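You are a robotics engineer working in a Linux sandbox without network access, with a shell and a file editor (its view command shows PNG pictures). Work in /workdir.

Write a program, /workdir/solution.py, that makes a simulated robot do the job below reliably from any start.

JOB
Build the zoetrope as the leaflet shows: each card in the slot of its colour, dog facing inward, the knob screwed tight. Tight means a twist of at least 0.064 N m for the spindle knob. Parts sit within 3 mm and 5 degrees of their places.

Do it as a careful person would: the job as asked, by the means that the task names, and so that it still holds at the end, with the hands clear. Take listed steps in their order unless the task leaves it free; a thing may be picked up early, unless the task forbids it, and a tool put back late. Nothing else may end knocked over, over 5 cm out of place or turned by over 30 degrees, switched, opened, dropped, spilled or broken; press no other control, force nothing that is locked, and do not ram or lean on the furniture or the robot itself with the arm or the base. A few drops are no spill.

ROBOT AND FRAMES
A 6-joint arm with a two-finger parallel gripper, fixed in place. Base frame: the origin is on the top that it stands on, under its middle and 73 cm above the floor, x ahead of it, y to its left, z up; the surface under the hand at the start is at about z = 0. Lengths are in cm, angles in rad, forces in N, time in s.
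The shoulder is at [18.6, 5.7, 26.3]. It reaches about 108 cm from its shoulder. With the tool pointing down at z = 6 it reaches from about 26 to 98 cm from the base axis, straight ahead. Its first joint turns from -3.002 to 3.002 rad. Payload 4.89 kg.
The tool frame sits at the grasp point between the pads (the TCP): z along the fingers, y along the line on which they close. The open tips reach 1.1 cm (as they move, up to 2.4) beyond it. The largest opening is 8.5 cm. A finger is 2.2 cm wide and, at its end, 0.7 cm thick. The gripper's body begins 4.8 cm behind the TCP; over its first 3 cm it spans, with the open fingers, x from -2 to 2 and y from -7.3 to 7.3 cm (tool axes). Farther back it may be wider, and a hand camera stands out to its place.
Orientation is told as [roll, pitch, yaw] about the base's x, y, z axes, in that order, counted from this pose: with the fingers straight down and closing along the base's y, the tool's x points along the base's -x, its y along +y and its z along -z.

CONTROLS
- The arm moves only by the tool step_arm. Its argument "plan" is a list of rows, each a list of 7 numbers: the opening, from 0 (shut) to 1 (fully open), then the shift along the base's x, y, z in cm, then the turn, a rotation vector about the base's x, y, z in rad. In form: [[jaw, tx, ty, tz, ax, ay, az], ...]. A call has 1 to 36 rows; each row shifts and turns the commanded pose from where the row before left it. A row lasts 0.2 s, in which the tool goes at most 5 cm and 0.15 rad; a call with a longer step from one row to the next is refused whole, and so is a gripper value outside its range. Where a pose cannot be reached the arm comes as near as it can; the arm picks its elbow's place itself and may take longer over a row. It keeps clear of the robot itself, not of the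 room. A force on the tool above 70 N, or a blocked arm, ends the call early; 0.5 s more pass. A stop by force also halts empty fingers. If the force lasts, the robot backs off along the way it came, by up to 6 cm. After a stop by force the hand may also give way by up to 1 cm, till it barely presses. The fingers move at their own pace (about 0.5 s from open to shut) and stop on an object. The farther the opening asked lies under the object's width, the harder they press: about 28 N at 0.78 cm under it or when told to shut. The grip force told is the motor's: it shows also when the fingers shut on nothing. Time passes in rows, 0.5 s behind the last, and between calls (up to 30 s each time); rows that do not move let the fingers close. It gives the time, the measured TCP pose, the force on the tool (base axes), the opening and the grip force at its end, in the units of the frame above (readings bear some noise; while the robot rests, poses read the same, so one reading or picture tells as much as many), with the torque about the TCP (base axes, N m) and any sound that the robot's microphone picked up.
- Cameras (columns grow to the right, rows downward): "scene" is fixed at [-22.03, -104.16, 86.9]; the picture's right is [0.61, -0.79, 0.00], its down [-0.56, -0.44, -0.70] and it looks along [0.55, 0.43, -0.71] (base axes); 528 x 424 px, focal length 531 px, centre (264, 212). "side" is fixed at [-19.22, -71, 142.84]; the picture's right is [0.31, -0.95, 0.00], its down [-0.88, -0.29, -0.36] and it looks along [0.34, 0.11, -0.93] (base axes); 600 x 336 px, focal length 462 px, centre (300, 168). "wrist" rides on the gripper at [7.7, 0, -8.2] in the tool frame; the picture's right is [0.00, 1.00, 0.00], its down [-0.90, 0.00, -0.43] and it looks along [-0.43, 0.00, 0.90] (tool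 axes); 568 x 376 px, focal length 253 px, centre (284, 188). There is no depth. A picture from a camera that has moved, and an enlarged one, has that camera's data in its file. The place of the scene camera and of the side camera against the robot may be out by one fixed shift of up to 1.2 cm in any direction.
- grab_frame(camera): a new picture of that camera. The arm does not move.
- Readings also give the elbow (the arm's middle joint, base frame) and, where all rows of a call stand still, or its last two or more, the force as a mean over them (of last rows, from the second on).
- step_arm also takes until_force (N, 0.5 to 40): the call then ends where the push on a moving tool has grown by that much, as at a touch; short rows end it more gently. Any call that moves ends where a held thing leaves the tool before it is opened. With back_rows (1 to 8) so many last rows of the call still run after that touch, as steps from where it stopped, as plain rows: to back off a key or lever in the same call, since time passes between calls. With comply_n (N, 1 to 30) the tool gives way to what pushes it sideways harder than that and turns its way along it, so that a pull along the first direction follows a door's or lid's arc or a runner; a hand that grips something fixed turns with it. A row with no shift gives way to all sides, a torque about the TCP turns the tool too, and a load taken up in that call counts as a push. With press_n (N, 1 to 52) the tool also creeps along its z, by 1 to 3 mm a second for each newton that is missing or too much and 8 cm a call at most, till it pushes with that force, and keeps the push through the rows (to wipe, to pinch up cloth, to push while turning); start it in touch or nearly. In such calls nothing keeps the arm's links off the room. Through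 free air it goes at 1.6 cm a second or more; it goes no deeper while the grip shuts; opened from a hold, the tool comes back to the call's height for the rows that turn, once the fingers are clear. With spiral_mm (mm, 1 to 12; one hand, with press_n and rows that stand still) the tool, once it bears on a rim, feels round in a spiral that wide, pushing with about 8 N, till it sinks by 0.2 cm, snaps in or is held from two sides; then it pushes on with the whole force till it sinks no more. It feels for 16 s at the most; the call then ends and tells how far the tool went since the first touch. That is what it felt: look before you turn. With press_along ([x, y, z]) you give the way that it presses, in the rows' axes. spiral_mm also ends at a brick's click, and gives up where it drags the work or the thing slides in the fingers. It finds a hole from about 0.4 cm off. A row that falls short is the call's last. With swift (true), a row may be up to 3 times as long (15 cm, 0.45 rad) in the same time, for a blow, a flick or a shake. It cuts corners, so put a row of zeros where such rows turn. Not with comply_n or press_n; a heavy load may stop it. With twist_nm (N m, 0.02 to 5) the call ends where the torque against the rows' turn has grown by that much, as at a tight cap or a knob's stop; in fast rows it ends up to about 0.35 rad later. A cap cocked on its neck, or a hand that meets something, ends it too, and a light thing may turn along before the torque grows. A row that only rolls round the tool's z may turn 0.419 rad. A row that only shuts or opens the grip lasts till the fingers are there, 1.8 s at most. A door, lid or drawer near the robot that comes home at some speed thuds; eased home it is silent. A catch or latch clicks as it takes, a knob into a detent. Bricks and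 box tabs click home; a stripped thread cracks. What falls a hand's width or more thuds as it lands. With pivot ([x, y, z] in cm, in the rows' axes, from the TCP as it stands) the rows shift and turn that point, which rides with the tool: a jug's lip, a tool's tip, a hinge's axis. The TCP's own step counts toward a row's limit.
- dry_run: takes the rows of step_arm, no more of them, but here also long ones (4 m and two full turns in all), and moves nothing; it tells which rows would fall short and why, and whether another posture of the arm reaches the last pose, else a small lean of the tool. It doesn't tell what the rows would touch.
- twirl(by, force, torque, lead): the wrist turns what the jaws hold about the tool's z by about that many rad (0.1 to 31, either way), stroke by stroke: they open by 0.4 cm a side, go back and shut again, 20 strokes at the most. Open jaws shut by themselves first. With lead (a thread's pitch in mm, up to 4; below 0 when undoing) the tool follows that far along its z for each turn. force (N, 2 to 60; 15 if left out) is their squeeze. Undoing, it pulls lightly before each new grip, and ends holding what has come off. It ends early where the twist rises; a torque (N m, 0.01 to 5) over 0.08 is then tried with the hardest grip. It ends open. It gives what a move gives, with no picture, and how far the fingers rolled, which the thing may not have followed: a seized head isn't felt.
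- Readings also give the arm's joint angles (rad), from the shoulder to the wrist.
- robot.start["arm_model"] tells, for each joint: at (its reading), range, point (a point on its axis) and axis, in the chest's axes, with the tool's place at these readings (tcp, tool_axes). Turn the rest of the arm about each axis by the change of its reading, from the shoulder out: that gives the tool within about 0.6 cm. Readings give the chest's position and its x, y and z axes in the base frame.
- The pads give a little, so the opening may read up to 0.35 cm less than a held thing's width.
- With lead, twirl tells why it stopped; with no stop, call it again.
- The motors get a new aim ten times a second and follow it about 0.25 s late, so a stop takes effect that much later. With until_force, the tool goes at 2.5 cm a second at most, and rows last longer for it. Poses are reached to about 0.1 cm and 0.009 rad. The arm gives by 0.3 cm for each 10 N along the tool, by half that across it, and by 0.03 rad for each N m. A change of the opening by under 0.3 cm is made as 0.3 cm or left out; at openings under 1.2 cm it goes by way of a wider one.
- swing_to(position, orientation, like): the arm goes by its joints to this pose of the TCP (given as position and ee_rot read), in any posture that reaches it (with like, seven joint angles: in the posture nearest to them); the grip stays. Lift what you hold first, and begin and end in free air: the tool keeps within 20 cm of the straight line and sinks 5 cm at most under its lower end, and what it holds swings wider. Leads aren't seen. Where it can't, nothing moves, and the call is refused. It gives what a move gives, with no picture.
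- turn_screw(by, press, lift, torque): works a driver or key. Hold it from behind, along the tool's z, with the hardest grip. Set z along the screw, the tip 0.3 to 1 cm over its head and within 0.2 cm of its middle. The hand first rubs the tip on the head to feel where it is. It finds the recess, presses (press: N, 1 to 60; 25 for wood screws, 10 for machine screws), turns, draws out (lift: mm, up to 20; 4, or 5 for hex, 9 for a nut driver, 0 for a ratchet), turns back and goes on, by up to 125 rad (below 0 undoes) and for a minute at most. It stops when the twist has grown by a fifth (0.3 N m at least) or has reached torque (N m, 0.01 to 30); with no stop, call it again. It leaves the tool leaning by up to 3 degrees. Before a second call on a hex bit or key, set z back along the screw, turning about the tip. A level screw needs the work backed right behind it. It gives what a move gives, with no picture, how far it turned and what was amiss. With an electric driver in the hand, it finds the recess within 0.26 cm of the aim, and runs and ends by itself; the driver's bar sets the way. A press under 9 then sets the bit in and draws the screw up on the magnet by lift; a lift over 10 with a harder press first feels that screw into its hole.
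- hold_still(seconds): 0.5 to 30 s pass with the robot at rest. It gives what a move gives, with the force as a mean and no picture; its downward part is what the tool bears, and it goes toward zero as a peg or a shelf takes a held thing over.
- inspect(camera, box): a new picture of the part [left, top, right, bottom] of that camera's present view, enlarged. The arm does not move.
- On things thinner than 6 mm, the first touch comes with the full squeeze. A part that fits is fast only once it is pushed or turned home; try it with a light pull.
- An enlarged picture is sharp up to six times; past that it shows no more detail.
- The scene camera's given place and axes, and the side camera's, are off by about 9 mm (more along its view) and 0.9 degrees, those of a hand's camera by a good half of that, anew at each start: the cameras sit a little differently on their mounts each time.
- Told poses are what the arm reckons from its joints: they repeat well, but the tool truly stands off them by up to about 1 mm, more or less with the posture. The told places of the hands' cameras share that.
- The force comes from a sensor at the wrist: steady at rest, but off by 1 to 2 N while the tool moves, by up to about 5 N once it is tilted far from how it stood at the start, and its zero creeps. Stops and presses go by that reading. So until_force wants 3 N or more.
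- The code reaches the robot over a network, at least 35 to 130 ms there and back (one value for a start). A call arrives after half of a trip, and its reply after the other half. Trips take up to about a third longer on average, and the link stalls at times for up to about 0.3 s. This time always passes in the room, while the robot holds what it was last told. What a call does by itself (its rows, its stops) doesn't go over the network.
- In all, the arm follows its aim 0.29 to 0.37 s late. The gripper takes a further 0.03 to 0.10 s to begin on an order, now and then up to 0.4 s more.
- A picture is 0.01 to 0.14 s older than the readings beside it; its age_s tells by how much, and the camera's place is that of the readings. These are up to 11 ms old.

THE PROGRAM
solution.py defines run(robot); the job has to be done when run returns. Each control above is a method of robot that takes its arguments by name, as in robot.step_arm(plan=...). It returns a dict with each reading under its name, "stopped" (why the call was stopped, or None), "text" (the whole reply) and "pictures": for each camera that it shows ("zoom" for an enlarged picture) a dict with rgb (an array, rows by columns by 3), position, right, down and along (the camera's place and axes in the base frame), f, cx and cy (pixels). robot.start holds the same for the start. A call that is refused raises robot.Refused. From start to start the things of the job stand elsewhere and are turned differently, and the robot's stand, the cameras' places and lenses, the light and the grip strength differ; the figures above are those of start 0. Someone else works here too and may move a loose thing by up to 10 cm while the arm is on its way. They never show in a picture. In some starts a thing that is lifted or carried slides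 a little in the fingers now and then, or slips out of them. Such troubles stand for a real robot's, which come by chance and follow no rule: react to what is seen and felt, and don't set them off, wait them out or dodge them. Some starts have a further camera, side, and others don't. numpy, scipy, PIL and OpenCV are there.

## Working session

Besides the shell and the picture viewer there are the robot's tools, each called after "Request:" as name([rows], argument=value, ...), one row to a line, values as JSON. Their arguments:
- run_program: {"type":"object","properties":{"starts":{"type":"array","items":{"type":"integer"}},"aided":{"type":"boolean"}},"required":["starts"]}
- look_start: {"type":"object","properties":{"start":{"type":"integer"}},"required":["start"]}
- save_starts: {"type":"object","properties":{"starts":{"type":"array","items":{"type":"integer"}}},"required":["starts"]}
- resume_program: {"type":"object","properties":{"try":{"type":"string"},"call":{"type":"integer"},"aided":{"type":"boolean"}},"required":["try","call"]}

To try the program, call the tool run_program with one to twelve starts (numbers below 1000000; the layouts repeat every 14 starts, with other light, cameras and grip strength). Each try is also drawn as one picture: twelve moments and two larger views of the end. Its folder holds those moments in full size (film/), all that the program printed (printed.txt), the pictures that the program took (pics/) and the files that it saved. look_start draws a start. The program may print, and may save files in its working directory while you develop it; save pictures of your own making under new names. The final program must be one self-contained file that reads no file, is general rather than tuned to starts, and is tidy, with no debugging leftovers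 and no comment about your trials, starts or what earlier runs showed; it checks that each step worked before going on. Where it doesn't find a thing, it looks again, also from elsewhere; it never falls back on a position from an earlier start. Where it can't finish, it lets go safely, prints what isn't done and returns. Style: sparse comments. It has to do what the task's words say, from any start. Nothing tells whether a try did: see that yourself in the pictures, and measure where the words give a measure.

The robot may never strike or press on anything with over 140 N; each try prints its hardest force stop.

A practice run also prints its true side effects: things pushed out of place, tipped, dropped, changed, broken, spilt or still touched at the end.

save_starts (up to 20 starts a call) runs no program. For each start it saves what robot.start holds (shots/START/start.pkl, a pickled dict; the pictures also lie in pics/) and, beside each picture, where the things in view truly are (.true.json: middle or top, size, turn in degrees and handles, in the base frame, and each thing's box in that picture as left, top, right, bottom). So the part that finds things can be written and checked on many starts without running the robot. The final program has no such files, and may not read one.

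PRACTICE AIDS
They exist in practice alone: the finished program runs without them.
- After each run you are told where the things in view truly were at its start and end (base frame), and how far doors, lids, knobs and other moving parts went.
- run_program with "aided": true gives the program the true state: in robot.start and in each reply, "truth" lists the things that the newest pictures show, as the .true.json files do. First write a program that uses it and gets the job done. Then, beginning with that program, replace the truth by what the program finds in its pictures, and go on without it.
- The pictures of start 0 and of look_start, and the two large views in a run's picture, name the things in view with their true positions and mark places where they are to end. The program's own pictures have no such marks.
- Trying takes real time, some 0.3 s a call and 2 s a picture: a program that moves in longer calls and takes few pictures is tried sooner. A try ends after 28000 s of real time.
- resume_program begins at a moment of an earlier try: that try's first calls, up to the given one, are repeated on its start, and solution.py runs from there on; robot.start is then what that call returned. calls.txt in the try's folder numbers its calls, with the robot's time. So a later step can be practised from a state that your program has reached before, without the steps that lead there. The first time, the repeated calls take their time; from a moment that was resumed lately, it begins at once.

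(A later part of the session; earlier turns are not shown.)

View /tmp/a.png

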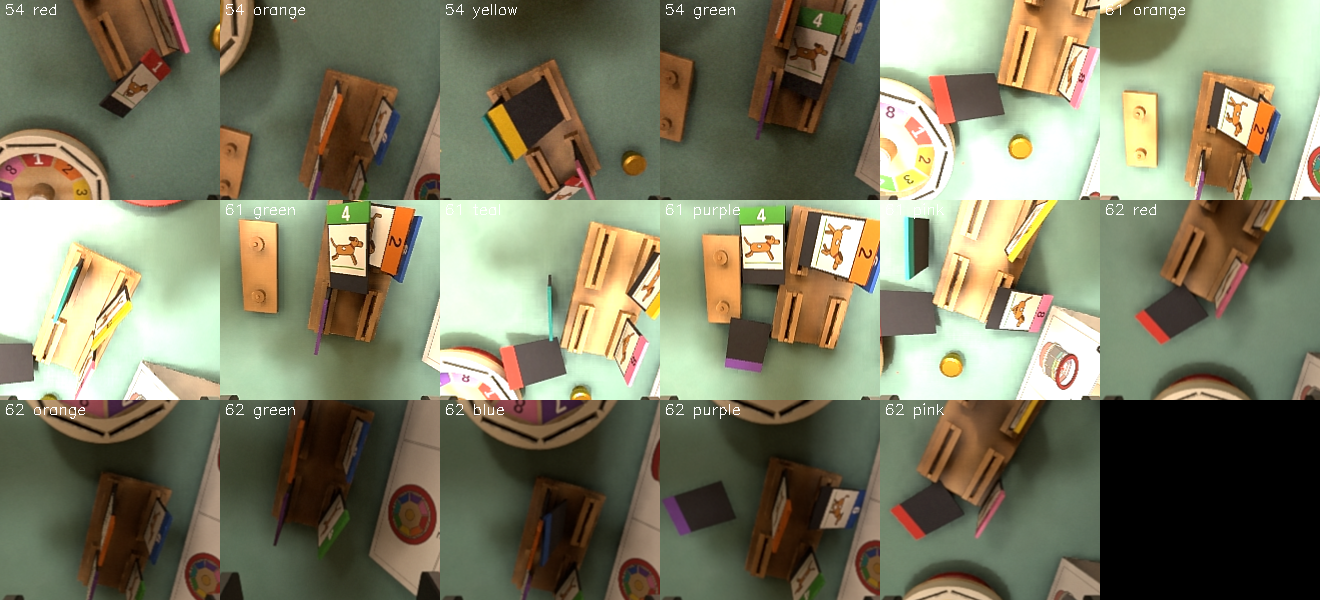

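```bash
cd /workdir; ls; wc -l src/*.py; cat mk.sh; cat src/a_base.py src/b_arm.py
```

```text
col.py
data.py
dev.txt
geoload.py
lay.py
logload.py
lv.py
mk.sh
mont.py
pics
res.py
runs
shots
show.py
solution.py
src
start0
sub.py
summ.sh
t1.py
t2.py
t3.py
t_cal.py
t_cal2.py
t_card.py
t_check.py
t_col.py
t_drag.py
t_edge.py
t_foot.py
t_hold.py
t_hold2.py
t_hold3.py
t_show.py
t_sl.py
t_slide.py
t_slot.py
t_spot.py
t_wall.py
t_wash.py
  146 src/a_base.py
  177 src/b_arm.py
  128 src/c_fit.py
  117 src/d_parts.py
  319 src/e_spot.py
  673 src/f_build.py
   69 src/x_data.py
   22 src/x_drop.py
   45 src/x_geo.py
  106 src/x_phys.py
   31 src/x_probe.py
   21 src/x_t.py
   25 src/x_tight.py
   80 src/z_dev.py
 1959 total
#!/bin/bash
cd /workdir; cat src/a_base.py src/b_arm.py src/c_fit.py src/d_parts.py src/e_spot.py src/f_build.py > solution.py
[ "$1" = final ] || cat src/z_dev.py >> solution.py
python -c "import ast;ast.parse(open('solution.py').read())"; python -m pyflakes solution.py 2>/dev/null | head
"""Builds the running dog zoetrope. Lengths are in cm, angles in rad, in the robot's base frame."""
import math

import cv2
import numpy as np
from scipy.spatial.transform import Rotation

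PI = math.pi
UP = np.array([0.0, 0.0, 1.0])
DOWN_POSE = np.diag([-1.0, 1.0, -1.0])
FULL_OPENING = 8.52


class Trouble(Exception):
    """A step did not work and may be tried again."""


def vec(xy, z):
    return np.array([xy[0], xy[1], z], float)


def heading(a):
    return np.array([math.cos(a), math.sin(a)])


def bearing(v):
    return math.atan2(v[1], v[0])


def norm(v):
    return float(np.linalg.norm(v))


def wrap(a, period=2 * PI):
    return (a + period / 2) % period - period / 2


def grid(*spans):
    """All combinations of values within each (extent, step) about zero."""
    return np.stack(np.meshgrid(*[np.arange(-round(e / s), round(e / s) + 1) * s for e, s in spans], indexing="ij"), -1).reshape(-1, len(spans))


def turn(rotvec):
    return cv2.Rodrigues(np.asarray(rotvec, float))[0]


def rotvec(matrix):
    return Rotation.from_matrix(matrix).as_rotvec()


def attitude(yaw, lean=(0.0, 0.0)):
    """Tool axes for a yaw, with the fingertips then swung toward `lean` by its length."""
    return turn([lean[1], -lean[0], 0.0]) @ turn([0.0, 0.0, yaw]) @ DOWN_POSE


def yaw_and_lean(axes):
    z = axes[:, 2]
    lean = z[:2] / max(norm(z[:2]), 1e-9) * math.atan2(norm(z[:2]), -z[2])
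    return bearing(-(turn([-lean[1], lean[0], 0.0]) @ axes)[:, 0]), lean


def tip_reach(opening):
    """How far the fingertips stand beyond the TCP at an opening."""
    return float(np.interp(opening, [0, 1.5, 3, 4.5, 6, 7.5, 8.5], [2.42, 2.41, 2.33, 2.16, 1.88, 1.47, 1.1]))


class Pose:
    def __init__(self, at, axes=None):
        self.at = np.array(at, float)
        self.axes = np.eye(3) if axes is None else axes

    def world(self, points):
        return np.asarray(points, float) @ self.axes.T + self.at

    def local(self, points):
        return (np.asarray(points, float) - self.at) @ self.axes

    def __mul__(self, other):
        return Pose(self.world(other.at), self.axes @ other.axes)

    def inverse(self):
        return Pose(-self.at @ self.axes, self.axes.T)

    def nudged(self, d):
        """Shifted and turned along its own axes."""
        return self * Pose(d[:3], turn(d[3:6]))

    @property
    def yaw(self):
        return bearing(self.axes[:, 0])


def standing(xy, z=0.0, yaw=0.0):
    return Pose(vec(xy, z), turn(UP * yaw))


def raised(pose, by):
    return Pose(pose.at + UP * by, pose.axes)


def swung(pose, xy, angle):
    """A pose turned about an upright axis."""
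    return standing(xy, 0.0, angle) * Pose(pose.at - vec(xy, 0.0), pose.axes)


class View:
    """A picture with its camera."""

    def __init__(self, picture):
        self.rgb = picture["rgb"]
        self.f = float(picture["f"])
        self.centre = np.array([picture["cx"], picture["cy"]], float) - 0.5
        axes = Rotation.from_matrix(np.array([picture[k] for k in ("right", "down", "along")]).T).as_matrix()
        self.eye = Pose(picture["position"], axes)
        self.tool = None
        self.size = np.array(self.rgb.shape[1::-1])
        self.smooth = cv2.GaussianBlur(self.rgb.astype(np.float32), (0, 0), 0.8)
        self.cover = np.zeros(self.rgb.shape[:2], np.uint8)

    def project(self, points):
        q = self.eye.local(points)
        return self.centre + self.f * q[..., :2] / np.maximum(q[..., 2:], 1e-3)

    def on_level(self, pixels, z):
        q = (np.asarray(pixels, float) - self.centre) / self.f
        ray = np.concatenate([q, np.ones_like(q[..., :1])], -1) @ self.eye.axes.T
        return self.eye.at + ray * (z - self.eye.at[2]) / np.minimum(ray[..., 2:], -1e-3)

    def scale(self, point):
        """Pixels per cm at a point."""
        return self.f / max(self.eye.local(point)[2], 1e-3)

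    def block(self, corners):
        """Marks a convex body as standing in the way."""
        hull = cv2.convexHull(np.clip(self.project(corners), -2e4, 2e4).round().astype(np.int32))
        cv2.fillConvexPoly(self.cover, hull, 1)

    def shows(self, pixels, margin=1):
        p = np.clip(pixels.round(), 0, self.size - 1).astype(int)
        inside = np.all((pixels >= margin) & (pixels <= self.size - 1 - margin), -1)
        return inside & (self.cover[p[..., 1], p[..., 0]] == 0)

    def sample(self, pixels):
        grid = np.asarray(pixels, np.float32).reshape(len(pixels), -1, 2)
        colours = cv2.remap(self.smooth, grid, None, cv2.INTER_LINEAR, borderMode=cv2.BORDER_REPLICATE)
        return colours.reshape(*np.shape(pixels)[:-1], 3)


def box(x, y, z):
    return np.array([[a, b, c] for a in x for b in y for c in z], float)


def drum(radius, z0, z1):
    return np.array([vec(radius * heading(a), z) for a in np.arange(16) * PI / 8 for z in (z0, z1)])


def finger_bodies(opening):
    """Convex pieces, in tool axes, that enclose the two fingers."""
    tip, gap = tip_reach(opening), opening / 2
    pad = box((-1.2, 1.2), (gap - 0.05, gap + 0.85), (tip + 0.08, tip - 3.9))
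    joint = np.vstack([box((-0.9, 0.9), (gap + 0.5, gap + 1.5), (tip - 0.8,)),
                       box((-1.5, 1.5), (gap + 0.2, gap + 2.6), (tip - 4.0,))])
    link = np.vstack([box((-2.0, 2.0), (gap - 0.1, gap + 3.2), (tip - 4.0,)), box((-2.1, 2.1), (0.0, 7.4), (-6.0,))])
    return [body * [1, side, 1] for body in (pad, joint, link) for side in (1, -1)]


class Arm:
    """Motion and pictures."""

    def __init__(self, robot):
        self.robot = robot
        model = robot.start["arm_model"]
        self.axis = np.array(model["point"][0][:2]) + robot.start["chest position"][:2]
        self.offset = abs(float((np.array(model["tcp"]) - model["point"][0]) @ model["axis"][1]))
        self.roll_limit = min(np.abs(model["range"][-1])) - 0.1
        self.opening = FULL_OPENING
        self.aim = Pose([0.0, 0.0, -100.0])
        self.note(robot.start)
        self.lens = View(robot.start["pictures"]["wrist"])
        self.mount = self.tool.inverse() * self.lens.eye

    def note(self, reply):
        self.reply = reply
        self.tool = Pose(reply["position"], Rotation.from_euler("xyz", reply["ee_rot"]).as_matrix() @ DOWN_POSE)
        self.width = reply["width"]
        self.force = np.array(reply["wrist_force"], float)
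        astray = norm(self.tool.at - self.aim.at) > 0.13 or norm(rotvec(self.tool.axes @ self.aim.axes.T)) > 0.008
        if astray or reply["stopped"]:
            self.aim = self.tool
        return reply

    def mid_yaw(self, xy):
        """The yaw at which the wrist joint is in the middle of its range."""
        d = np.asarray(xy[:2]) - self.axis
        return bearing(d) - math.asin(min(1.0, self.offset / norm(d)))

    def roll(self, xy, yaw):
        return wrap(yaw - self.mid_yaw(xy))

    def pose(self, xy, z, roll=0.0, lean=(0.0, 0.0)):
        """The tool pointing down, with the wrist turned from the middle of its range."""
        return Pose(vec(xy, z), attitude(self.mid_yaw(xy) + float(np.clip(roll, 0.1 - self.roll_limit, self.roll_limit - 0.1)), lean))

    def radius(self, xy):
        return norm(np.asarray(xy[:2]) - self.axis)

    def outward(self, xy):
        return (np.asarray(xy[:2]) - self.axis) / self.radius(xy)

    def follow(self, poses, **options):
        """Runs through tool poses; tells whether the last one was reached unhindered."""
        for i in range(0, len(poses), 36):
            plan = self.rows(poses[i:i + 36])
            self.aim = pose = poses[i + len(plan) - 1]
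            try:
                self.note(self.robot.step_arm(plan=plan, **options))
            except self.robot.Refused as refusal:
                self.aim = self.tool
                raise Trouble(f"a move was refused ({refusal})")
            if "left the tool" in (self.reply["stopped"] or ""):
                raise Trouble("it slipped out of the fingers")
            if self.reply["stopped"] or norm(self.tool.at - pose.at) > 0.8:
                return False
        return norm(rotvec(self.tool.axes @ pose.axes.T)) < 0.05

    def path(self, goal, step, start=None):
        """Poses to a goal, within the wrist's range and round the robot's column."""
        start = start or self.aim
        (yaw0, lean0), (yaw, lean) = yaw_and_lean(start.axes), yaw_and_lean(goal.axes)
        roll0, limit = self.roll(start.at, yaw0), self.roll_limit + 0.07
        roll = float(np.clip(self.roll(goal.at, yaw), -limit, limit))
        nearest = min(self.radius(start.at), self.radius(goal.at), 34.0)
        rows = max(1, int(abs(roll - roll0) / 0.16), int(norm(goal.at - start.at) / step))
        while True:
            poses = [start]
            for t in np.arange(1, rows + 1) / rows:
                p = start.at + (goal.at - start.at) * t
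                p[:2] = self.axis + self.outward(p) * max(self.radius(p), nearest)
                poses.append(Pose(p, attitude(self.mid_yaw(p) + roll0 + (roll - roll0) * t, lean0 + (lean - lean0) * t)))
            if all(norm(b.at - a.at) <= step and np.trace(b.axes @ a.axes.T) > 2.982 for a, b in zip(poses, poses[1:])):
                return poses[1:]
            rows += 1 + rows // 8

    def rows(self, poses):
        return [[self.opening / FULL_OPENING, *map(float, b.at - a.at), *map(float, rotvec(b.axes @ a.axes.T))]
                for a, b in zip([self.aim] + poses, poses)]

    def strain(self, xy):
        """The direction in which a place is hard to reach."""
        out = self.outward(xy)
        if self.radius(xy) > 76 or self.radius(xy) < 33:
            return out * np.sign(self.radius(xy) - 50)
        return heading(bearing(out) + math.copysign(PI / 2, out[1]))

    def can_reach(self, goals, spare=0.8):
        """Whether the arm gets to these poses in turn, with a little to spare."""
        if any(abs(self.roll(goal.at, yaw_and_lean(goal.axes)[0])) > self.roll_limit for goal in goals):
            return False
        poses = [self.aim]
        for goal in goals:
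            poses += self.path(Pose(goal.at + vec(self.strain(goal.at) * spare, 0), goal.axes), 4.0, poses[-1])[::-6][::-1]
        return "would fall short" not in self.robot.dry_run(plan=self.rows(poses[1:][-36:]))

    def move(self, goal, step=4.0, **options):
        poses = self.path(goal, step)
        return self.follow(poses + poses[-1:], **options)

    def go(self, goal, step=4.0):
        if not self.move(goal, step):
            raise Trouble(f"the arm did not get to {np.round(goal.at, 1)} ({self.reply['stopped'] or 'out of reach'})")

    def trim(self, goal):
        """Creeps up on a pose through the play of the joints."""
        self.go(goal, 2.0)
        for _ in range(5):
            error, twist = goal.at - self.tool.at, rotvec(goal.axes @ self.tool.axes.T)
            if norm(error[:2]) < 0.04 and abs(error[2]) < 0.08 and norm(twist) < 0.005:
                break
            self.follow([Pose(self.aim.at + 0.7 * error, turn(0.7 * twist) @ self.aim.axes)] * 2)

    def shift(self, d, step=2.0, **options):
        n = max(1, math.ceil(norm(d) / step))
        return self.follow([Pose(self.aim.at + np.array(d) * k / n, self.aim.axes) for k in range(1, n + 1)], **options)

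    def sink(self, z, step=0.5, force=5.0):
        """Lowers the TCP to a height; tells whether nothing was met."""
        return self.shift(UP * (z - self.tool.at[2]), step, until_force=force)

    def rise(self, z, step=3.0):
        return self.tool.at[2] >= z - 0.1 or self.shift(UP * (z - self.tool.at[2]), step)

    def come_forward(self, z):
        """Rises and swings round to the front; far at the side the robot's body bars a straight way."""
        for _ in range(10):
            side = bearing(self.outward(self.tool.at))
            if abs(side) > 1.4:
                self.follow([swung(self.aim, self.axis, -math.copysign(0.04 * k, side)) for k in range(1, 5)])
            self.rise(z)

    def jaws(self, opening):
        self.opening = float(np.clip(opening, 0, FULL_OPENING))
        self.follow([self.aim] * 3)
        return self.width

    def look(self, points=None):
        """A wrist picture, enlarged onto the given points, with the fingers masked."""
        lens = self.lens
        lens.eye = self.tool * self.mount
        half = lens.size / 2
        if points is not None:
            pixels = np.clip(lens.project(points), 0, lens.size)
            low, high = pixels.min(0), pixels.max(0)
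            half = half * np.clip(((high - low) / lens.size).max(), 1 / 6, 1)
        if half[0] > 0.47 * lens.size[0]:
            view = View(self.robot.grab_frame(camera="wrist")["pictures"]["wrist"])
        else:
            middle = np.clip((low + high) / 2, half, lens.size - half)
            frame = [int(round(v)) for v in (*(middle - half), *(middle + half))]
            view = View(self.robot.inspect(camera="wrist", box=frame)["pictures"]["zoom"])
        view.tool, view.eye = self.tool, lens.eye
        for body in finger_bodies(self.width):
            view.block(self.tool.world(body))
        return view
```

```bash
cd /workdir; cat src/c_fit.py src/d_parts.py
```

```text
def fall(strips, kind):
    """How strongly the colour changes from a part to its outside along strips across its edge."""
    def drop(level):
        return (level[:, :-4] + level[:, 1:-3] - level[:, 3:-1] - level[:, 4:]) / 2

    r, g, b = np.moveaxis(strips, -1, 0)
    total = r + g + b + 20
    if kind == "red":
        return drop((r - g) / total)
    if kind == "brass":
        return drop((0.65 * r + 0.35 * g - b) / total)
    if kind == "white":
        return drop(0.25 * np.log(b + 12))
    if kind == "any":
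        return 0.25 * np.linalg.norm(drop(np.log(strips + 25)), axis=-1)
    half = strips.shape[1] // 2
    inner, outer = np.median(strips[:, :half], (0, 1)), np.median(strips[:, half:], (0, 1))
    return drop(strips @ (inner - outer)) * 2 / (norm(inner - outer) * (inner + outer).sum() + 1e-6)


def circle(radius, z, kind, inward=False, count=72):
    a = np.arange(count) * 2 * PI / count
    out = np.stack([np.cos(a), np.sin(a), 0 * a], 1)
    return out * radius + UP * z, np.cross(UP, out), -out if inward else out, kind


def segment(a, b, outward, kind, count=10):
    points = np.linspace(a, b, count)
    return points, np.tile(np.subtract(b, a) / norm(np.subtract(b, a)), (count, 1)), np.tile(outward, (count, 1)), kind


def silhouette(profile, eye, kind, inward=False, count=72):
    """The rim of a turned part as seen from `eye`; the profile lists (radius, height)."""
    out, along, _, _ = circle(1.0, 0.0, kind, count=count)
    profile = np.array(profile, float)
    rings = out[:, None] * profile[:, :1] + UP * profile[:, 1:]
    normal = np.cross(along[:, None], rings - eye)
    normal /= np.linalg.norm(normal, axis=-1, keepdims=True)
    normal *= np.sign(np.sum(normal * out[:, None], -1, keepdims=True)) * (-1 if inward else 1)
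    overhang = np.einsum("aik,aijk->aij", normal, rings[:, None] - rings[:, :, None]).max(-1)
    pick = np.arange(count), overhang.argmin(1)
    return rings[pick], along, normal[pick], kind


def trace(view, pose, outline, reach):
    """Looks for each edge of an outline within `reach`; gives points, pixels found, normals and the number sought."""
    found, sought = [(np.zeros((0, 3)), np.zeros((0, 2)), np.zeros((0, 2)))], 0
    for points, along, outward, kind in outline:
        world = pose.world(points)
        pixels = view.project(world)
        keep = view.shows(pixels, 3)
        if not keep.any():
            continue
        points, world, pixels = points[keep], world[keep], pixels[keep]
        tangent = view.project(world + 0.01 * along[keep] @ pose.axes.T) - pixels
        tangent /= np.linalg.norm(tangent, axis=1, keepdims=True) + 1e-12
        normal = tangent[:, ::-1] * [1, -1]
        normal *= np.sign(np.sum(normal * (view.project(world + 0.01 * outward[keep] @ pose.axes.T) - pixels), 1))[:, None]
        span = max(reach * view.scale(world.mean(0)), 2.5)
        steps = np.arange(-math.ceil(span) - 3, math.ceil(span) + 4)
        strip = view.sample(pixels[:, None, None] + steps[:, None, None] * normal[:, None, None]
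                            + np.arange(-2, 3)[:, None] * tangent[:, None, None]).mean(2)
        change = fall(strip, kind)
        steps = steps[2:-2]
        best = (change * (1 - 0.4 * (steps / steps[-1]) ** 2))[:, 1:-1].argmax(1) + 1
        before, peak, after = (change[np.arange(len(best)), best + k] for k in (-1, 0, 1))
        offset = steps[best] + np.clip((before - after) / np.minimum(2 * (before + after - 2 * peak), -1e-9), -1, 1)
        good = (peak > 0.03) & (np.abs(offset) < steps[-1] - 0.5)
        found.append((points[good], (pixels + offset[:, None] * normal)[good], normal[good]))
        sought += len(pixels)
    return (*(np.concatenate(part) for part in zip(*found)), sought)


def solve(misfit, start, spread, tolerance):
    """Robust Gauss-Newton; `spread` is each unknown's prior deviation from zero, 0 to hold it."""
    x, spread = np.array(start, float), np.array(spread, float)
    free = np.flatnonzero(spread)
    for _ in range(6):
        r = misfit(x) / tolerance
        jacobian = np.stack([(misfit(x + 1e-4 * np.eye(len(x))[i]) / tolerance - r) / 1e-4 for i in free], 1)
        weighted = jacobian.T / (1 + r ** 2) ** 1.5
        x[free] -= np.linalg.solve(weighted @ jacobian + np.diag(spread[free] ** -2.0),
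                                   weighted @ r + x[free] * spread[free] ** -2.0)
    return x


def edge_misfit(view, pose, marks):
    points, pixels, normals, _ = marks
    return np.sum((view.project(pose.world(points)) - pixels) * normals, 1) / view.scale(pose.at)


def fit(views, shape, guess, spread, reaches):
    """Fits a shape's edges in pictures; gives its pose and the share of the edges that agree."""
    x, pose = np.zeros(6), guess
    for reach in reaches:
        marks = [trace(v, pose, shape(pose.local(v.eye.at)), reach) for v in views]
        if sum(len(m[0]) for m in marks) < 8:
            return guess, 0.0

        def misfit(d):
            moved = guess.nudged(d)
            return np.concatenate([edge_misfit(v, moved, m) for v, m in zip(views, marks)])

        x = solve(misfit, x, spread, max(reach / 3, 0.02))
        pose = guess.nudged(x)
    limit = max(0.04, 1.2 / views[0].scale(pose.at))
    return pose, float(np.sum(np.abs(misfit(x)) < limit)) / sum(m[3] for m in marks)


def likeliest(view, shape, poses, handicaps=0.0):
    """Of many poses, the one whose outline runs best along edges of the picture."""
    middle = poses[len(poses) // 2]
    outline = shape(middle.local(view.eye.at))
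    points, along = (np.concatenate([edge[k] for edge in outline]) for k in (0, 1))
    blur = max(1.0, 0.035 * view.scale(middle.at))
    shades = cv2.GaussianBlur(np.log(view.smooth + 25), (0, 0), blur)
    slopes = [cv2.Sobel(shades, cv2.CV_32F, *d) * blur / 8 for d in ((1, 0), (0, 1))]
    at, axes = np.array([p.at for p in poses]), np.array([p.axes for p in poses])
    pixels, ahead = (view.project(np.einsum("pij,nj->pni", axes, q) + at[:, None]) for q in (points, points + 0.01 * along))
    tangent = (ahead - pixels) / (np.linalg.norm(ahead - pixels, axis=-1, keepdims=True) + 1e-12)
    du, dv = (cv2.remap(s, pixels.astype(np.float32), None, cv2.INTER_LINEAR) for s in slopes)
    across = np.linalg.norm(du * tangent[..., 1:] - dv * tangent[..., :1], axis=-1)
    astray = np.linalg.norm(du * tangent[..., :1] + dv * tangent[..., 1:], axis=-1)
    strength = np.maximum(across - 2 * astray, 0)
    score = np.where(view.shows(pixels), strength / (strength + 0.06), 0.15).mean(1)
    return poses[int((score - handicaps).argmax())]


SPINDLE_TOP = 8.2
TIGHT = 0.064
SLOT_RADIUS, SLOT_FLOOR, SLOT_TOP = 6.79, 0.6, 2.0
CARD_HALF, CARD_THICK, CARD_TALL, CARD_BAND = 2.5, 0.3, 7.8, 1.65


def foot_shape(eye):
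    return [silhouette([(6.29, 0.15), (6.36, 1.1)], eye, "red")]


def collar_shape(eye):
    return [silhouette([(1.195, 0.03), (1.195, 1.8)], eye, "brass")]


def knob_shape(eye):
    return [silhouette([(1.11, 0.0), (1.475, 1.15), (1.475, 2.175), (1.09, 2.4)], eye, "brass")]


def near_collar_shape(eye):
    return collar_shape(eye) + [circle(1.195, 1.8, "any", count=36), circle(0.513, 1.8, "any", count=28)]


def near_knob_shape(eye):
    return knob_shape(eye) + [circle(1.09, 2.39, "any", count=40)]


def washer_shape(eye, kind="white"):
    return [silhouette([(1.3, 0.0), (1.3, 0.3)], eye, kind), silhouette([(0.432, 0.06), (0.432, 0.27)], eye, kind, True, 24)]


def shaded_washer_shape(eye):
    return washer_shape(eye, "any")


def ring_shape(eye):
    return [silhouette([(8.09, 0.0), (8.09, 1.3)], eye, "red"), silhouette([(6.31, 0.72), (6.26, 1.24)], eye, "red", True)]


def sector(k):
    return standing((0, 0), 0.62, -k * PI / 4)


def sector_shape(eye):
    edges, slope = [], math.tan(PI / 8)
    for k in range(8):
        s = sector(k)
        edges.append(segment(s.world([3.6, -1.1, 0]), s.world([3.6, 1.1, 0]), -s.axes[:, 0], "step", 8))
        for side in (1, -1):
            ends = [s.world([x, side * (x * slope - 0.2), 0]) for x in (3.8, 4.9)]
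            edges.append(segment(*ends, side * s.axes[:, 1], "step", 5))
    return edges


def slot(k):
    """Where card k stands on the turntable; a card's y axis leaves its picture side."""
    return standing(SLOT_RADIUS * heading(-k * PI / 4), SLOT_FLOOR, PI / 2 - k * PI / 4)


def box_outline(low, high, eye, kind):
    """The edges of a box that bound it as seen from `eye`."""
    edges, bounds = [], np.array([low, high], float)
    for i in range(3):
        j, k = (i + 1) % 3, (i + 2) % 3
        for a in (0, 1):
            for b in (0, 1):
                corner, out = bounds[0].copy(), np.zeros(3)
                corner[j], corner[k], out[j], out[k] = bounds[a, j], bounds[b, k], 2 * a - 1, 2 * b - 1
                facing = (eye - corner) * out
                if facing[j] * facing[k] < 0:
                    way = np.eye(3)[i] * (bounds[1, i] - bounds[0, i])
                    normal = np.cross(way, corner - eye)
                    normal *= np.sign(normal @ out) / norm(normal)
                    inset = min(0.3, 0.12 / norm(way))
                    count = int(np.clip(norm(way) * 3, 3, 14))
                    edges.append(segment(corner + inset * way, corner + (1 - inset) * way, normal, kind, count))
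    return edges


def band_shape(eye):
    return box_outline((-CARD_HALF, -CARD_THICK / 2, CARD_TALL - CARD_BAND), (CARD_HALF, CARD_THICK / 2, CARD_TALL), eye, "step")


def held_card_shape(eye):
    """Of a card seen edge on: the near lower corner, the start of the band and the far upper corner."""
    near = math.copysign(CARD_HALF, eye[0])
    return [segment([x, -0.06, z], [x, 0.06, z], UP, "any", 5) for x, z in ((near, 0.0), (near, CARD_TALL - CARD_BAND), (-near, CARD_TALL))]


def carried(shape, pose):
    """A shape in the axes in which `pose` places it."""
    return lambda eye: [(pose.world(points), along @ pose.axes.T, out @ pose.axes.T, kind)
                        for points, along, out, kind in shape(pose.local(eye))]


class Part:
    """`width` is what the jaws span, `tips` where the fingertips go above the underside."""

    def __init__(self, name, shape, held_shape, radius, tall, width, tips, rest=0.0):
        self.name, self.shape, self.held_shape = name, shape, held_shape
        self.radius, self.tall, self.width, self.tips, self.rest = radius, tall, width, tips, rest

    def hull(self, margin=0.0):
        if self.shape is band_shape:
            return box(*[(-half - margin, half + margin) for half in (CARD_HALF, CARD_THICK / 2)], (-margin, CARD_TALL + margin))
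        return drum(self.radius + margin, -margin, self.tall + margin)


COLOUR_NAMES = ("red", "orange", "yellow", "green", "teal", "blue", "purple", "pink")
COLLAR = Part("collar", collar_shape, near_collar_shape, 1.2, 1.8, 2.4, 0.3)
WASHER = Part("washer", washer_shape, shaded_washer_shape, 1.3, 0.3, 2.6, -0.25, 2.1)
TURNTABLE = Part("turntable", sector_shape, sector_shape, 7.95, 2.0, 2.8, 1.0)
KNOB = Part("knob", knob_shape, near_knob_shape, 1.5, 2.4, 2.95, 0.8)
RING = Part("ring", ring_shape, ring_shape, 8.1, 1.3, 1.85, 0.2)
CARDS = [Part(f"{colour} card", band_shape, held_card_shape, CARD_HALF, CARD_TALL, CARD_THICK, 4.9, 1.6) for colour in COLOUR_NAMES]
FOOT_TOP, COLLAR_TOP, TURNTABLE_SEAT, HUB_TOP, KNOB_SEAT, RING_SEAT = 2.0, 3.8, 4.1, 6.9, 7.25, 11.65
```

```bash
cd /workdir; cat src/e_spot.py
```

```text
# ln(red / green) and ln(blue / green) of the eight card colours, then of the other materials
PALETTE = np.array([(1.1, -0.33), (0.8, -1.3), (0.27, -1.55), (-0.5, -1.05), (-0.85, -0.2), (-0.33, 0.45), (0.6, 0.52),
                    (0.65, 0.1), (-0.15, -0.2), (0.12, -0.2), (0.33, -0.5), (0.5, -0.8), (0.28, -1.0)], np.float32)
RED, YELLOW, TABLE, WHITE, WOOD, SHADED_WOOD, BRASS = 0, 2, 8, 9, 10, 11, 12


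def chroma(colours):
    logs = np.log(colours + 4)
    return logs[..., ::2] - logs[..., 1:2]


def material(colours):
    c = chroma(colours)
    return np.argmin([(c[..., 0] - a) ** 2 + 0.5 * (c[..., 1] - b) ** 2 for a, b in PALETTE], 0)


class Plan:
    """A picture laid out on a level, as if seen from straight above."""

    def __init__(self, view, middle, half, z, cell):
        steps = np.arange(-half, half + cell / 2, cell)
        self.corner, self.cell = np.asarray(middle[:2]) - half, cell
        x, y = np.meshgrid(middle[0] + steps, middle[1] + steps)
        self.points = np.stack([x, y, np.full_like(x, z)], -1)
        pixels = view.project(self.points)
        self.seen = view.shows(pixels)
        self.colour = view.sample(pixels)
        self.material, self.warmth = material(self.colour), chroma(self.colour)[..., 0]

    def share(self, mask, inner, outer):
        """For each place, how much of a ring round it the mask fills; unseen cells count half."""
        n = math.ceil(outer / self.cell)
        distance = np.hypot(*np.mgrid[-n:n + 1, -n:n + 1]) * self.cell
        ring = ((distance >= inner) & (distance <= outer)).astype(np.float32)
        level = np.where(self.seen, mask - 0.5, 0).astype(np.float32)
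        return cv2.filter2D(level, -1, ring / ring.sum(), borderType=cv2.BORDER_CONSTANT) + 0.5

    def peaks(self, score, least, apart):
        found = []
        while score.max() > least and len(found) < 6:
            cell = cv2.minMaxLoc(score)[3]
            found.append((float(score.max()), standing(self.corner + np.array(cell) * self.cell)))
            cv2.circle(score, cell, int(apart / self.cell), -1, -1)
        return found


def blobs(view, mask, z):
    """Whole patches of a mask, laid on a level: pose, length, width and area."""
    for contour in cv2.findContours(mask.astype(np.uint8), cv2.RETR_EXTERNAL, cv2.CHAIN_APPROX_NONE)[0]:
        pixels = contour[:, 0].astype(float)
        if len(pixels) >= 12 and view.shows(pixels).all():
            outline = view.on_level(pixels, z)[:, :2].astype(np.float32)
            middle, sides, angle = cv2.minAreaRect(outline)
            pixel = 1 / view.scale(vec(middle, z))
            area = cv2.contourArea(outline) + pixel * sum(sides)
            yaw = math.radians(angle) + (PI / 2 if sides[1] > sides[0] else 0)
            yield standing(middle, 0.0, yaw), max(sides) + pixel, min(sides) + pixel, area


def spot_foot(view, middle, half):
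    plan = Plan(view, middle, half, 1.0, 0.4)
    return plan.peaks(plan.share(plan.warmth > 0.5, 0, 5.6) * (0.3 + 0.7 * plan.share(plan.warmth < 0.05, 7.5, 9.5)), 0.6, 10)


def spot_ring(view, middle, half):
    plan = Plan(view, middle, half, 1.0, 0.4)
    red = (plan.warmth > 0.45) & ~np.isin(plan.material, (WOOD, SHADED_WOOD))
    return plan.peaks(plan.share(red, 6.7, 7.8) * plan.share(plan.warmth < 0.05, 2, 5.4) * plan.share(~red, 9, 10), 0.4, 10)


def dial(view, pose):
    """Turns and shifts a turntable until its sectors' colours match the picture; gives the match and the pose."""
    angles = np.arange(120) * PI / 60
    spots = np.array([[vec(r * heading(a), 0.62) for a in angles] for r in (4.0, 5.0)])
    wheel = PALETTE[-((np.arange(120) + 7) // 15) % 8] - PALETTE[:8].mean(0)
    wheels = np.array([np.roll(wheel, k, 0) for k in range(120)])
    best = 0.0, pose
    for shift in box(*[np.arange(-2, 3) * 0.4] * 2, (0.0,)):
        pixels = view.project(spots + pose.at + shift)
        shown = view.shows(pixels)[..., None]
        if shown.mean() > 0.5:
            seen = chroma(view.sample(pixels))
            seen = (seen - (seen * shown).sum((0, 1)) / shown.sum()) * shown
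            match = np.einsum("rac,kac->k", seen, wheels) / np.sqrt(np.sum(seen ** 2) * ((wheels ** 2).sum(2) @ shown.sum((0, 2))) + 1e-9)
            if match.max() > best[0]:
                best = float(match.max()), Pose(pose.at + shift, turn(UP * angles[match.argmax()]))
    return best


def spot_turntable(view, middle, half, z=0.0):
    plan = Plan(view, middle, half, z + 1.3, 0.4)
    pale = np.isin(plan.material, (WHITE, WOOD, SHADED_WOOD))
    score = plan.share(pale, 6.3, 7.6) * plan.share(plan.material != WHITE, 0, 5.2) * plan.share(pale, 0, 3)
    score *= 0.3 + 0.7 * plan.share(~pale, 8.6, 10)
    found = [dial(view, standing(pose.at, z)) for _, pose in plan.peaks(score, 0.2, 5)]
    return sorted((sighting for sighting in found if sighting[0] > 0.74), key=lambda sighting: -sighting[0])


def spot_small(view):
    """Sightings of the washers, the brass parts and the cards."""
    kinds, light = material(view.smooth), np.log(view.smooth[..., 1] + 4)
    found, square = {part: [] for part in (WASHER, COLLAR, KNOB, *CARDS)}, np.ones((3, 3))
    white = (kinds == WHITE) & (light > cv2.blur(light, (41, 41)))
    for pose, length, width, area in blobs(view, cv2.morphologyEx(white.astype(np.uint8), cv2.MORPH_OPEN, square), 2.4):
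        if 2.0 < width and length < 3.3 and 0.7 < area / (length * width) < 0.9:
            found[WASHER].append((width / length, standing(pose.at, WASHER.rest)))
    brass = np.isin(kinds, (YELLOW, BRASS)) | (view.smooth[..., 1] > 215) & (kinds != TABLE)
    for pose, length, width, area in blobs(view, cv2.morphologyEx(brass.astype(np.uint8), cv2.MORPH_CLOSE, square), 1.1):
        if 1.7 < width < 3.7 and length < min(5.0, 1.9 * width) and area > 0.55 * length * width:
            for part in (COLLAR, KNOB):
                found[part].append((area / length ** 2 * (1.0 if (width > 2.8) == (part is KNOB) else 0.3), standing(pose.at)))
    for k, card in enumerate(CARDS):
        for pose, length, width, area in blobs(view, kinds == k, card.rest + CARD_TALL - 0.5):
            if 4.2 < length < 6.8 and width < 2.6 and area > 0.45 * length * width:
                found[card].append((1.0, standing(pose.at, card.rest, pose.yaw)))
    return found


def band_colour(views, pose):
    """Which card's colour the band at `pose` has, by its top edge or by its faces, whichever tells more clearly."""
    readings = []
    for out, heights in ((0.0, (CARD_TALL,)), (CARD_THICK / 2, (CARD_TALL - 0.5, CARD_TALL - 1.0))):
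        spots = [box(np.linspace(-2, 2, 9), (out * np.sign(pose.local(view.eye.at)[1]),), heights) for view in views]
        colours = np.concatenate([view.sample(view.project(pose.world(points))) for view, points in zip(views, spots)])
        apart = np.linalg.norm(PALETTE[:8] - np.median(chroma(colours), 0), axis=1)
        readings.append((np.diff(np.sort(apart))[0], int(apart.argmin())))
    return max(readings)[1]


def fit_card(card, views, rough):
    """The pose of a card near `rough` that may stand askew, or None."""
    k, band = CARDS.index(card), Pose(UP * (CARD_TALL - 1))
    corners = box((-CARD_HALF, CARD_HALF), (-CARD_THICK / 2, CARD_THICK / 2), (1 - CARD_BAND, 1))
    ways, patches, rough = np.array([heading(a * PI / 12) for a in range(24)]).T, [], rough * band
    for view in views:
        mask = cv2.morphologyEx((material(view.smooth) == k).astype(np.uint8), cv2.MORPH_OPEN, np.ones((3, 3)))
        outlines = cv2.findContours(mask, cv2.RETR_EXTERNAL, cv2.CHAIN_APPROX_NONE)[0]
        near = [c for c in outlines if cv2.pointPolygonTest(c, tuple(view.project(rough.at)), True) > -2 * view.scale(rough.at)]
        patches += [(view, (max(near, key=cv2.contourArea)[:, 0] @ ways).max(0))] if near else []

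    def misfit(d):
        return np.concatenate([((view.project(rough.nudged(d).world(corners)) @ ways).max(0) - extent) / view.scale(rough.at)
                               for view, extent in patches])

    x = np.zeros(6)
    for tolerance in (1.5, 0.4, 0.15) if patches else ():
        x = solve(misfit, x, (1, 1, 0.5, 0.03, 0.1, 0.2), tolerance)
    near = rough.nudged(x)
    shape, fits = carried(band_shape, band.inverse()), []
    for upright in (standing(near.at, rough.at[2], near.yaw), rough):
        slides = [upright.nudged([x, y, 0, 0, 0, a]) for x, y, a in grid((0.6, 0.15), (0.5, 0.06), (0.12, 0.02))]
        fits += [fit(views, shape, guess, (0.3, 0.3, 0.05, 0.003, 0.003, 0.05), (0.12, 0.08, 0.06))
                 for guess in [upright] + [likeliest(view, shape, slides) for view in views]]
    pose, quality = max(fits, key=lambda result: result[1])
    askew, askew_quality = fit(views, shape, near, (0.3, 0.3, 0.3, 0.03, 0.05, 0.05), (0.2, 0.1, 0.06))
    if askew_quality > quality + 0.1:
        pose, quality = askew, askew_quality
    pose = pose * band.inverse()
    return pose if quality > 0.55 and band_colour(views, pose) == k else None


def fit_held_card(view, card, held, knocked):
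    """How a card, last known as `held`, sits in the fingers, or None. It may have slid down or, if `knocked`, been tipped."""
    pads = view.tool * Pose([0.0, 0.0, 1.6])
    inside = pads.inverse() * view.tool * held
    shape, down = carried(held_card_shape, inside), -pads.axes[2]
    steps = np.array([0.05, 0.12, 0.25, 0.45, -0.05, -0.12, -0.25, -0.45])[:, None]
    across = [2 * steps * down, -steps * down, steps * [1, 0, 0]]
    points = np.array([edge[0][2] + way for edge, way in zip(shape(pads.local(view.eye.at)), across)])
    view.cover[:], best = 0, (0.5, None)
    for spans, handicap in ((((0, 1), (1.7, 0.04), (0, 1)), 0.0), (((1.2, 0.06), (1.7, 0.06), (0.24, 0.02)), 0.2)):
        x, z, pitch = (grid(*spans) + [0, 1.1, 0]).T[..., None, None]
        moved = np.stack([points[..., 0] * np.cos(pitch) + points[..., 2] * np.sin(pitch) + x + z * down[0], points[..., 1] + 0 * x,
                          points[..., 2] * np.cos(pitch) - points[..., 0] * np.sin(pitch) + z * down[2]], -1)
        colours = np.concatenate([view.sample(part) for part in np.array_split(view.project(pads.world(moved)), 4)])
        level = np.exp(-np.sum((chroma(colours) - PALETTE[CARDS.index(card)]) ** 2, -1) / 0.4)
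        level[:, 0] = np.tanh(np.log(colours[:, 0].sum(-1) / (colours[:, 0, 4:].sum(-1).mean(-1, keepdims=True) + 1) + 0.1))
        change = level[..., :4].mean(-1) - level[..., 4:].mean(-1)
        i = np.argmax(change @ [1.0, 2.0, 1.0] - (0.3 * np.abs(x) + 0.05 * np.abs(z) + np.abs(pitch)).ravel())
        guess = pads.nudged([x.flat[i] + z.flat[i] * down[0], 0, z.flat[i] * down[2], 0, pitch.flat[i], 0])
        pose, quality = fit([view], shape, guess, (0.04, 0, 0.2, 0, 0.008, 0), (0.12, 0.08, 0.05))
        if change[i, 1] > 0.15 and quality - handicap > best[0]:
            best = quality - handicap, view.tool.inverse() * pose * inside
        if best[0] > (0.8 if knocked else 0.5):
            break
    return best[1]


def fit_hold(view, part, held):
    """How a round part, last known as `held`, sits in the fingers, or None."""
    pads, pose = view.tool * Pose([0.0, 0.0, 1.6]), view.tool * held
    if part is TURNTABLE:
        pose = likeliest(view, part.shape, [pose.nudged([0, 0, z, 0, 0, a]) for z, a in grid((1.2, 0.15), (0.34, 0.02))])
    inside = pads.inverse() * pose
    shape, reaches = carried(part.held_shape, inside), (0.12, 0.08, 0.05)
    if part is WASHER:
        slides, spread = grid((0.8, 0.05), (0, 1), (0, 1)), (0.2, 0.1, 0.003, 0, 0.001, 0)
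    elif part.radius < 5:
        slides, spread = grid((0.6, 0.06), (1.3, 0.06), (0.18, 0.06)), (0.2, 0.1, 0.2, 0, 0.1, 0)
    else:
        slides, spread = grid((0.6, 0.06), (1.0, 0.1), (0.18, 0.03)), (0.3, 0.3, 0.3, 0.1, 0.1, 0.1 if part is TURNTABLE else 0)
        reaches = (0.3, 0.15, 0.08)
    guess = likeliest(view, shape, [pads.nudged([x, 0, z, 0, pitch, 0]) for x, z, pitch in slides], np.abs(slides) @ [0.1, 0.04, 0.3])
    pose, quality = fit([view], shape, guess, spread, reaches)
    return view.tool.inverse() * pose * inside if quality > (0.6 if part is WASHER else 0.4) else None


def hand_points(opening):
    """Points, in tool axes, on the lowest faces of the fingers, the gripper and its camera."""
    def patch(x, y, z):
        return box(*[np.linspace(*side, 2 + int(abs(side[1] - side[0]) / 1.5)) for side in (x, y)], (z,))

    tip, gap = tip_reach(opening), opening / 2
    half = np.vstack([patch((-1.1, 1.1), (gap, gap + 0.8), tip), patch((-1.5, 1.5), (gap + 0.8, gap + 2.4), tip - 3.0),
                      patch((-2.0, 2.0), (0.0, 7.3), -4.8), patch((4.0, 10.3), (0.0, 2.4), -6.3)])
    return np.vstack([half, half * [1, -1, 1], drum(4.2, -9, -13), drum(4.8, -17, -21)])


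class Bench:
    """What has been seen on the table."""

    HALF, CELL = 66.0, 0.6

    def __init__(self, middle):
        self.middle = np.array(middle[:2])
        self.sightings, self.false = [], []
        self.bare = self.cells = self.walls = self.outline = None

    def note(self, view):
        found = spot_small(view) if view.tool else {}
        found[RING] = spot_ring(view, self.middle, self.HALF)
        found[TURNTABLE] = spot_turntable(view, self.middle, self.HALF)
        fresh = [(part, score, pose, view.scale(pose.at)) for part, seen in found.items() for score, pose in seen
                 if not any(part is other and norm(pose.at[:2] - xy) < reach for other, xy, reach in self.false)]
        self.sightings += fresh
        if view.tool:
            plan = Plan(view, self.middle, self.HALF, 0.0, self.CELL)
            bare = cv2.medianBlur((plan.material == TABLE).astype(np.uint8), 3) > 0
            steep = np.linalg.norm(plan.points[..., :2] - view.eye.at[:2], axis=-1) < 0.6 * view.eye.at[2]
            before = np.zeros_like(bare) if self.bare is None else self.bare
            self.bare, self.cells = np.where(plan.seen, bare | before & ~steep, before), plan.points[..., :2]
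            table = cv2.medianBlur(self.bare.astype(np.uint8), 9)
            _, labels, sizes, _ = cv2.connectedComponentsWithStats(table)
            wide = self.cells[(table > 0) & (sizes[labels, cv2.CC_STAT_AREA] > 300)]
            self.outline = cv2.convexHull(np.vstack([wide, self.middle + drum(20, 0, 0)[:, :2]]).astype(np.float32))
            depth = self.inland(table == 0)
            self.walls = cv2.dilate(np.where(self.inland(depth < 12) < 17, np.minimum(2.5 * depth, 27), 0), np.ones((3, 3)))
        return fresh

    def inland(self, mask):
        return self.CELL * cv2.distanceTransform(mask.astype(np.uint8), cv2.DIST_L2, 3)

    def inward(self, xy):
        """A point, drawn toward the foot until the hand over it is clear of walls at the table's edge."""
        if self.outline is None:
            return xy
        way = np.linspace(xy, self.middle, 2 + int(norm(xy - self.middle)))
        return next(p for p in way if cv2.pointPolygonTest(self.outline, tuple(p), True) > 14)

    def headroom(self, points):
        """How far points have to rise to pass over the leaflet and other large things."""
        cells = np.clip((points[:, :2] - self.cells[0, 0]) / self.CELL, 0, len(self.cells) - 1).round().astype(int)
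        return max(0.0, float((self.walls[cells[:, 1], cells[:, 0]] + 1 - points[:, 2]).max()))

    def best(self, part):
        """Where a part most likely is; things near the foot are preferred to those of other kits."""
        seen = [sighting[1:] for sighting in self.sightings if sighting[0] is part and norm(sighting[2].at[:2] - self.middle) < self.HALF]
        groups = [[other for other in seen if norm(other[1].at - pose.at) < 3] for _, pose, _ in seen]
        if not groups:
            return None
        group = max(groups, key=lambda g: min(sum(s[0] for s in g), 3) * math.exp(-norm(g[0][1].at[:2] - self.middle) / 25))
        return max(reversed(group), key=lambda s: min(s[2], 8))[1]

    def forget(self, part, pose, reach=3.5):
        self.sightings = [s for s in self.sightings if s[0] is not part or norm(s[2].at[:2] - pose.at[:2]) > reach]

    def move(self, part, pose, new_pose):
        self.forget(part, pose)
        self.sightings.append((part, 1.0, new_pose, 8.0))

    def rule_out(self, part, pose, reach=2.0):
        self.forget(part, pose, reach)
        self.false.append((part, pose.at[:2], reach))

    def openness(self, xy, radius):
        """The share of bare table round a point."""
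        near = np.linalg.norm(self.cells - xy[:2], axis=-1) < radius
        return float(self.bare[near].mean()) if near.any() else 0.0

    def obstacles(self, xy, spare):
        """Top points of what stands round a place, save within `spare` of it. Wide things are taken to be tall."""
        distance = np.linalg.norm(self.cells - xy[:2], axis=-1)
        taken = ~self.bare & (distance > spare)
        height = np.clip(1.4 * self.inland(taken), 2.8, 27)
        keep = taken & (distance < spare + 20)
        points = [np.column_stack([self.cells[keep], height[keep]])]
        for pose in filter(None, map(self.best, CARDS)):
            points.append(pose.world(box(np.linspace(-CARD_HALF, CARD_HALF, 6), (0.0,), (CARD_TALL,))))
        return np.vstack(points)


def gaps(tool, hand, obstacles):
    """How far each nearby obstacle is from the hand."""
    points = tool.world(hand)
    obstacles = obstacles[np.linalg.norm(obstacles[:, :2] - tool.at[:2], axis=1) < 20]
    apart = np.hypot(points[:, None, 0] - obstacles[:, 0], points[:, None, 1] - obstacles[:, 1])
    return np.maximum(apart, points[:, None, 2] - obstacles[:, 2]).min(0)


def clearance(tool, hand, obstacles):
    """The least gap between the hand and the obstacles, up to 2 cm."""
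    return float(gaps(tool, hand, obstacles).min(initial=2.0))


def crowding(tool, hand, obstacles):
    """How much of the obstacles lies in the hand's way."""
    return float(np.maximum(1.6 - gaps(tool, hand, obstacles), 0).sum())
```

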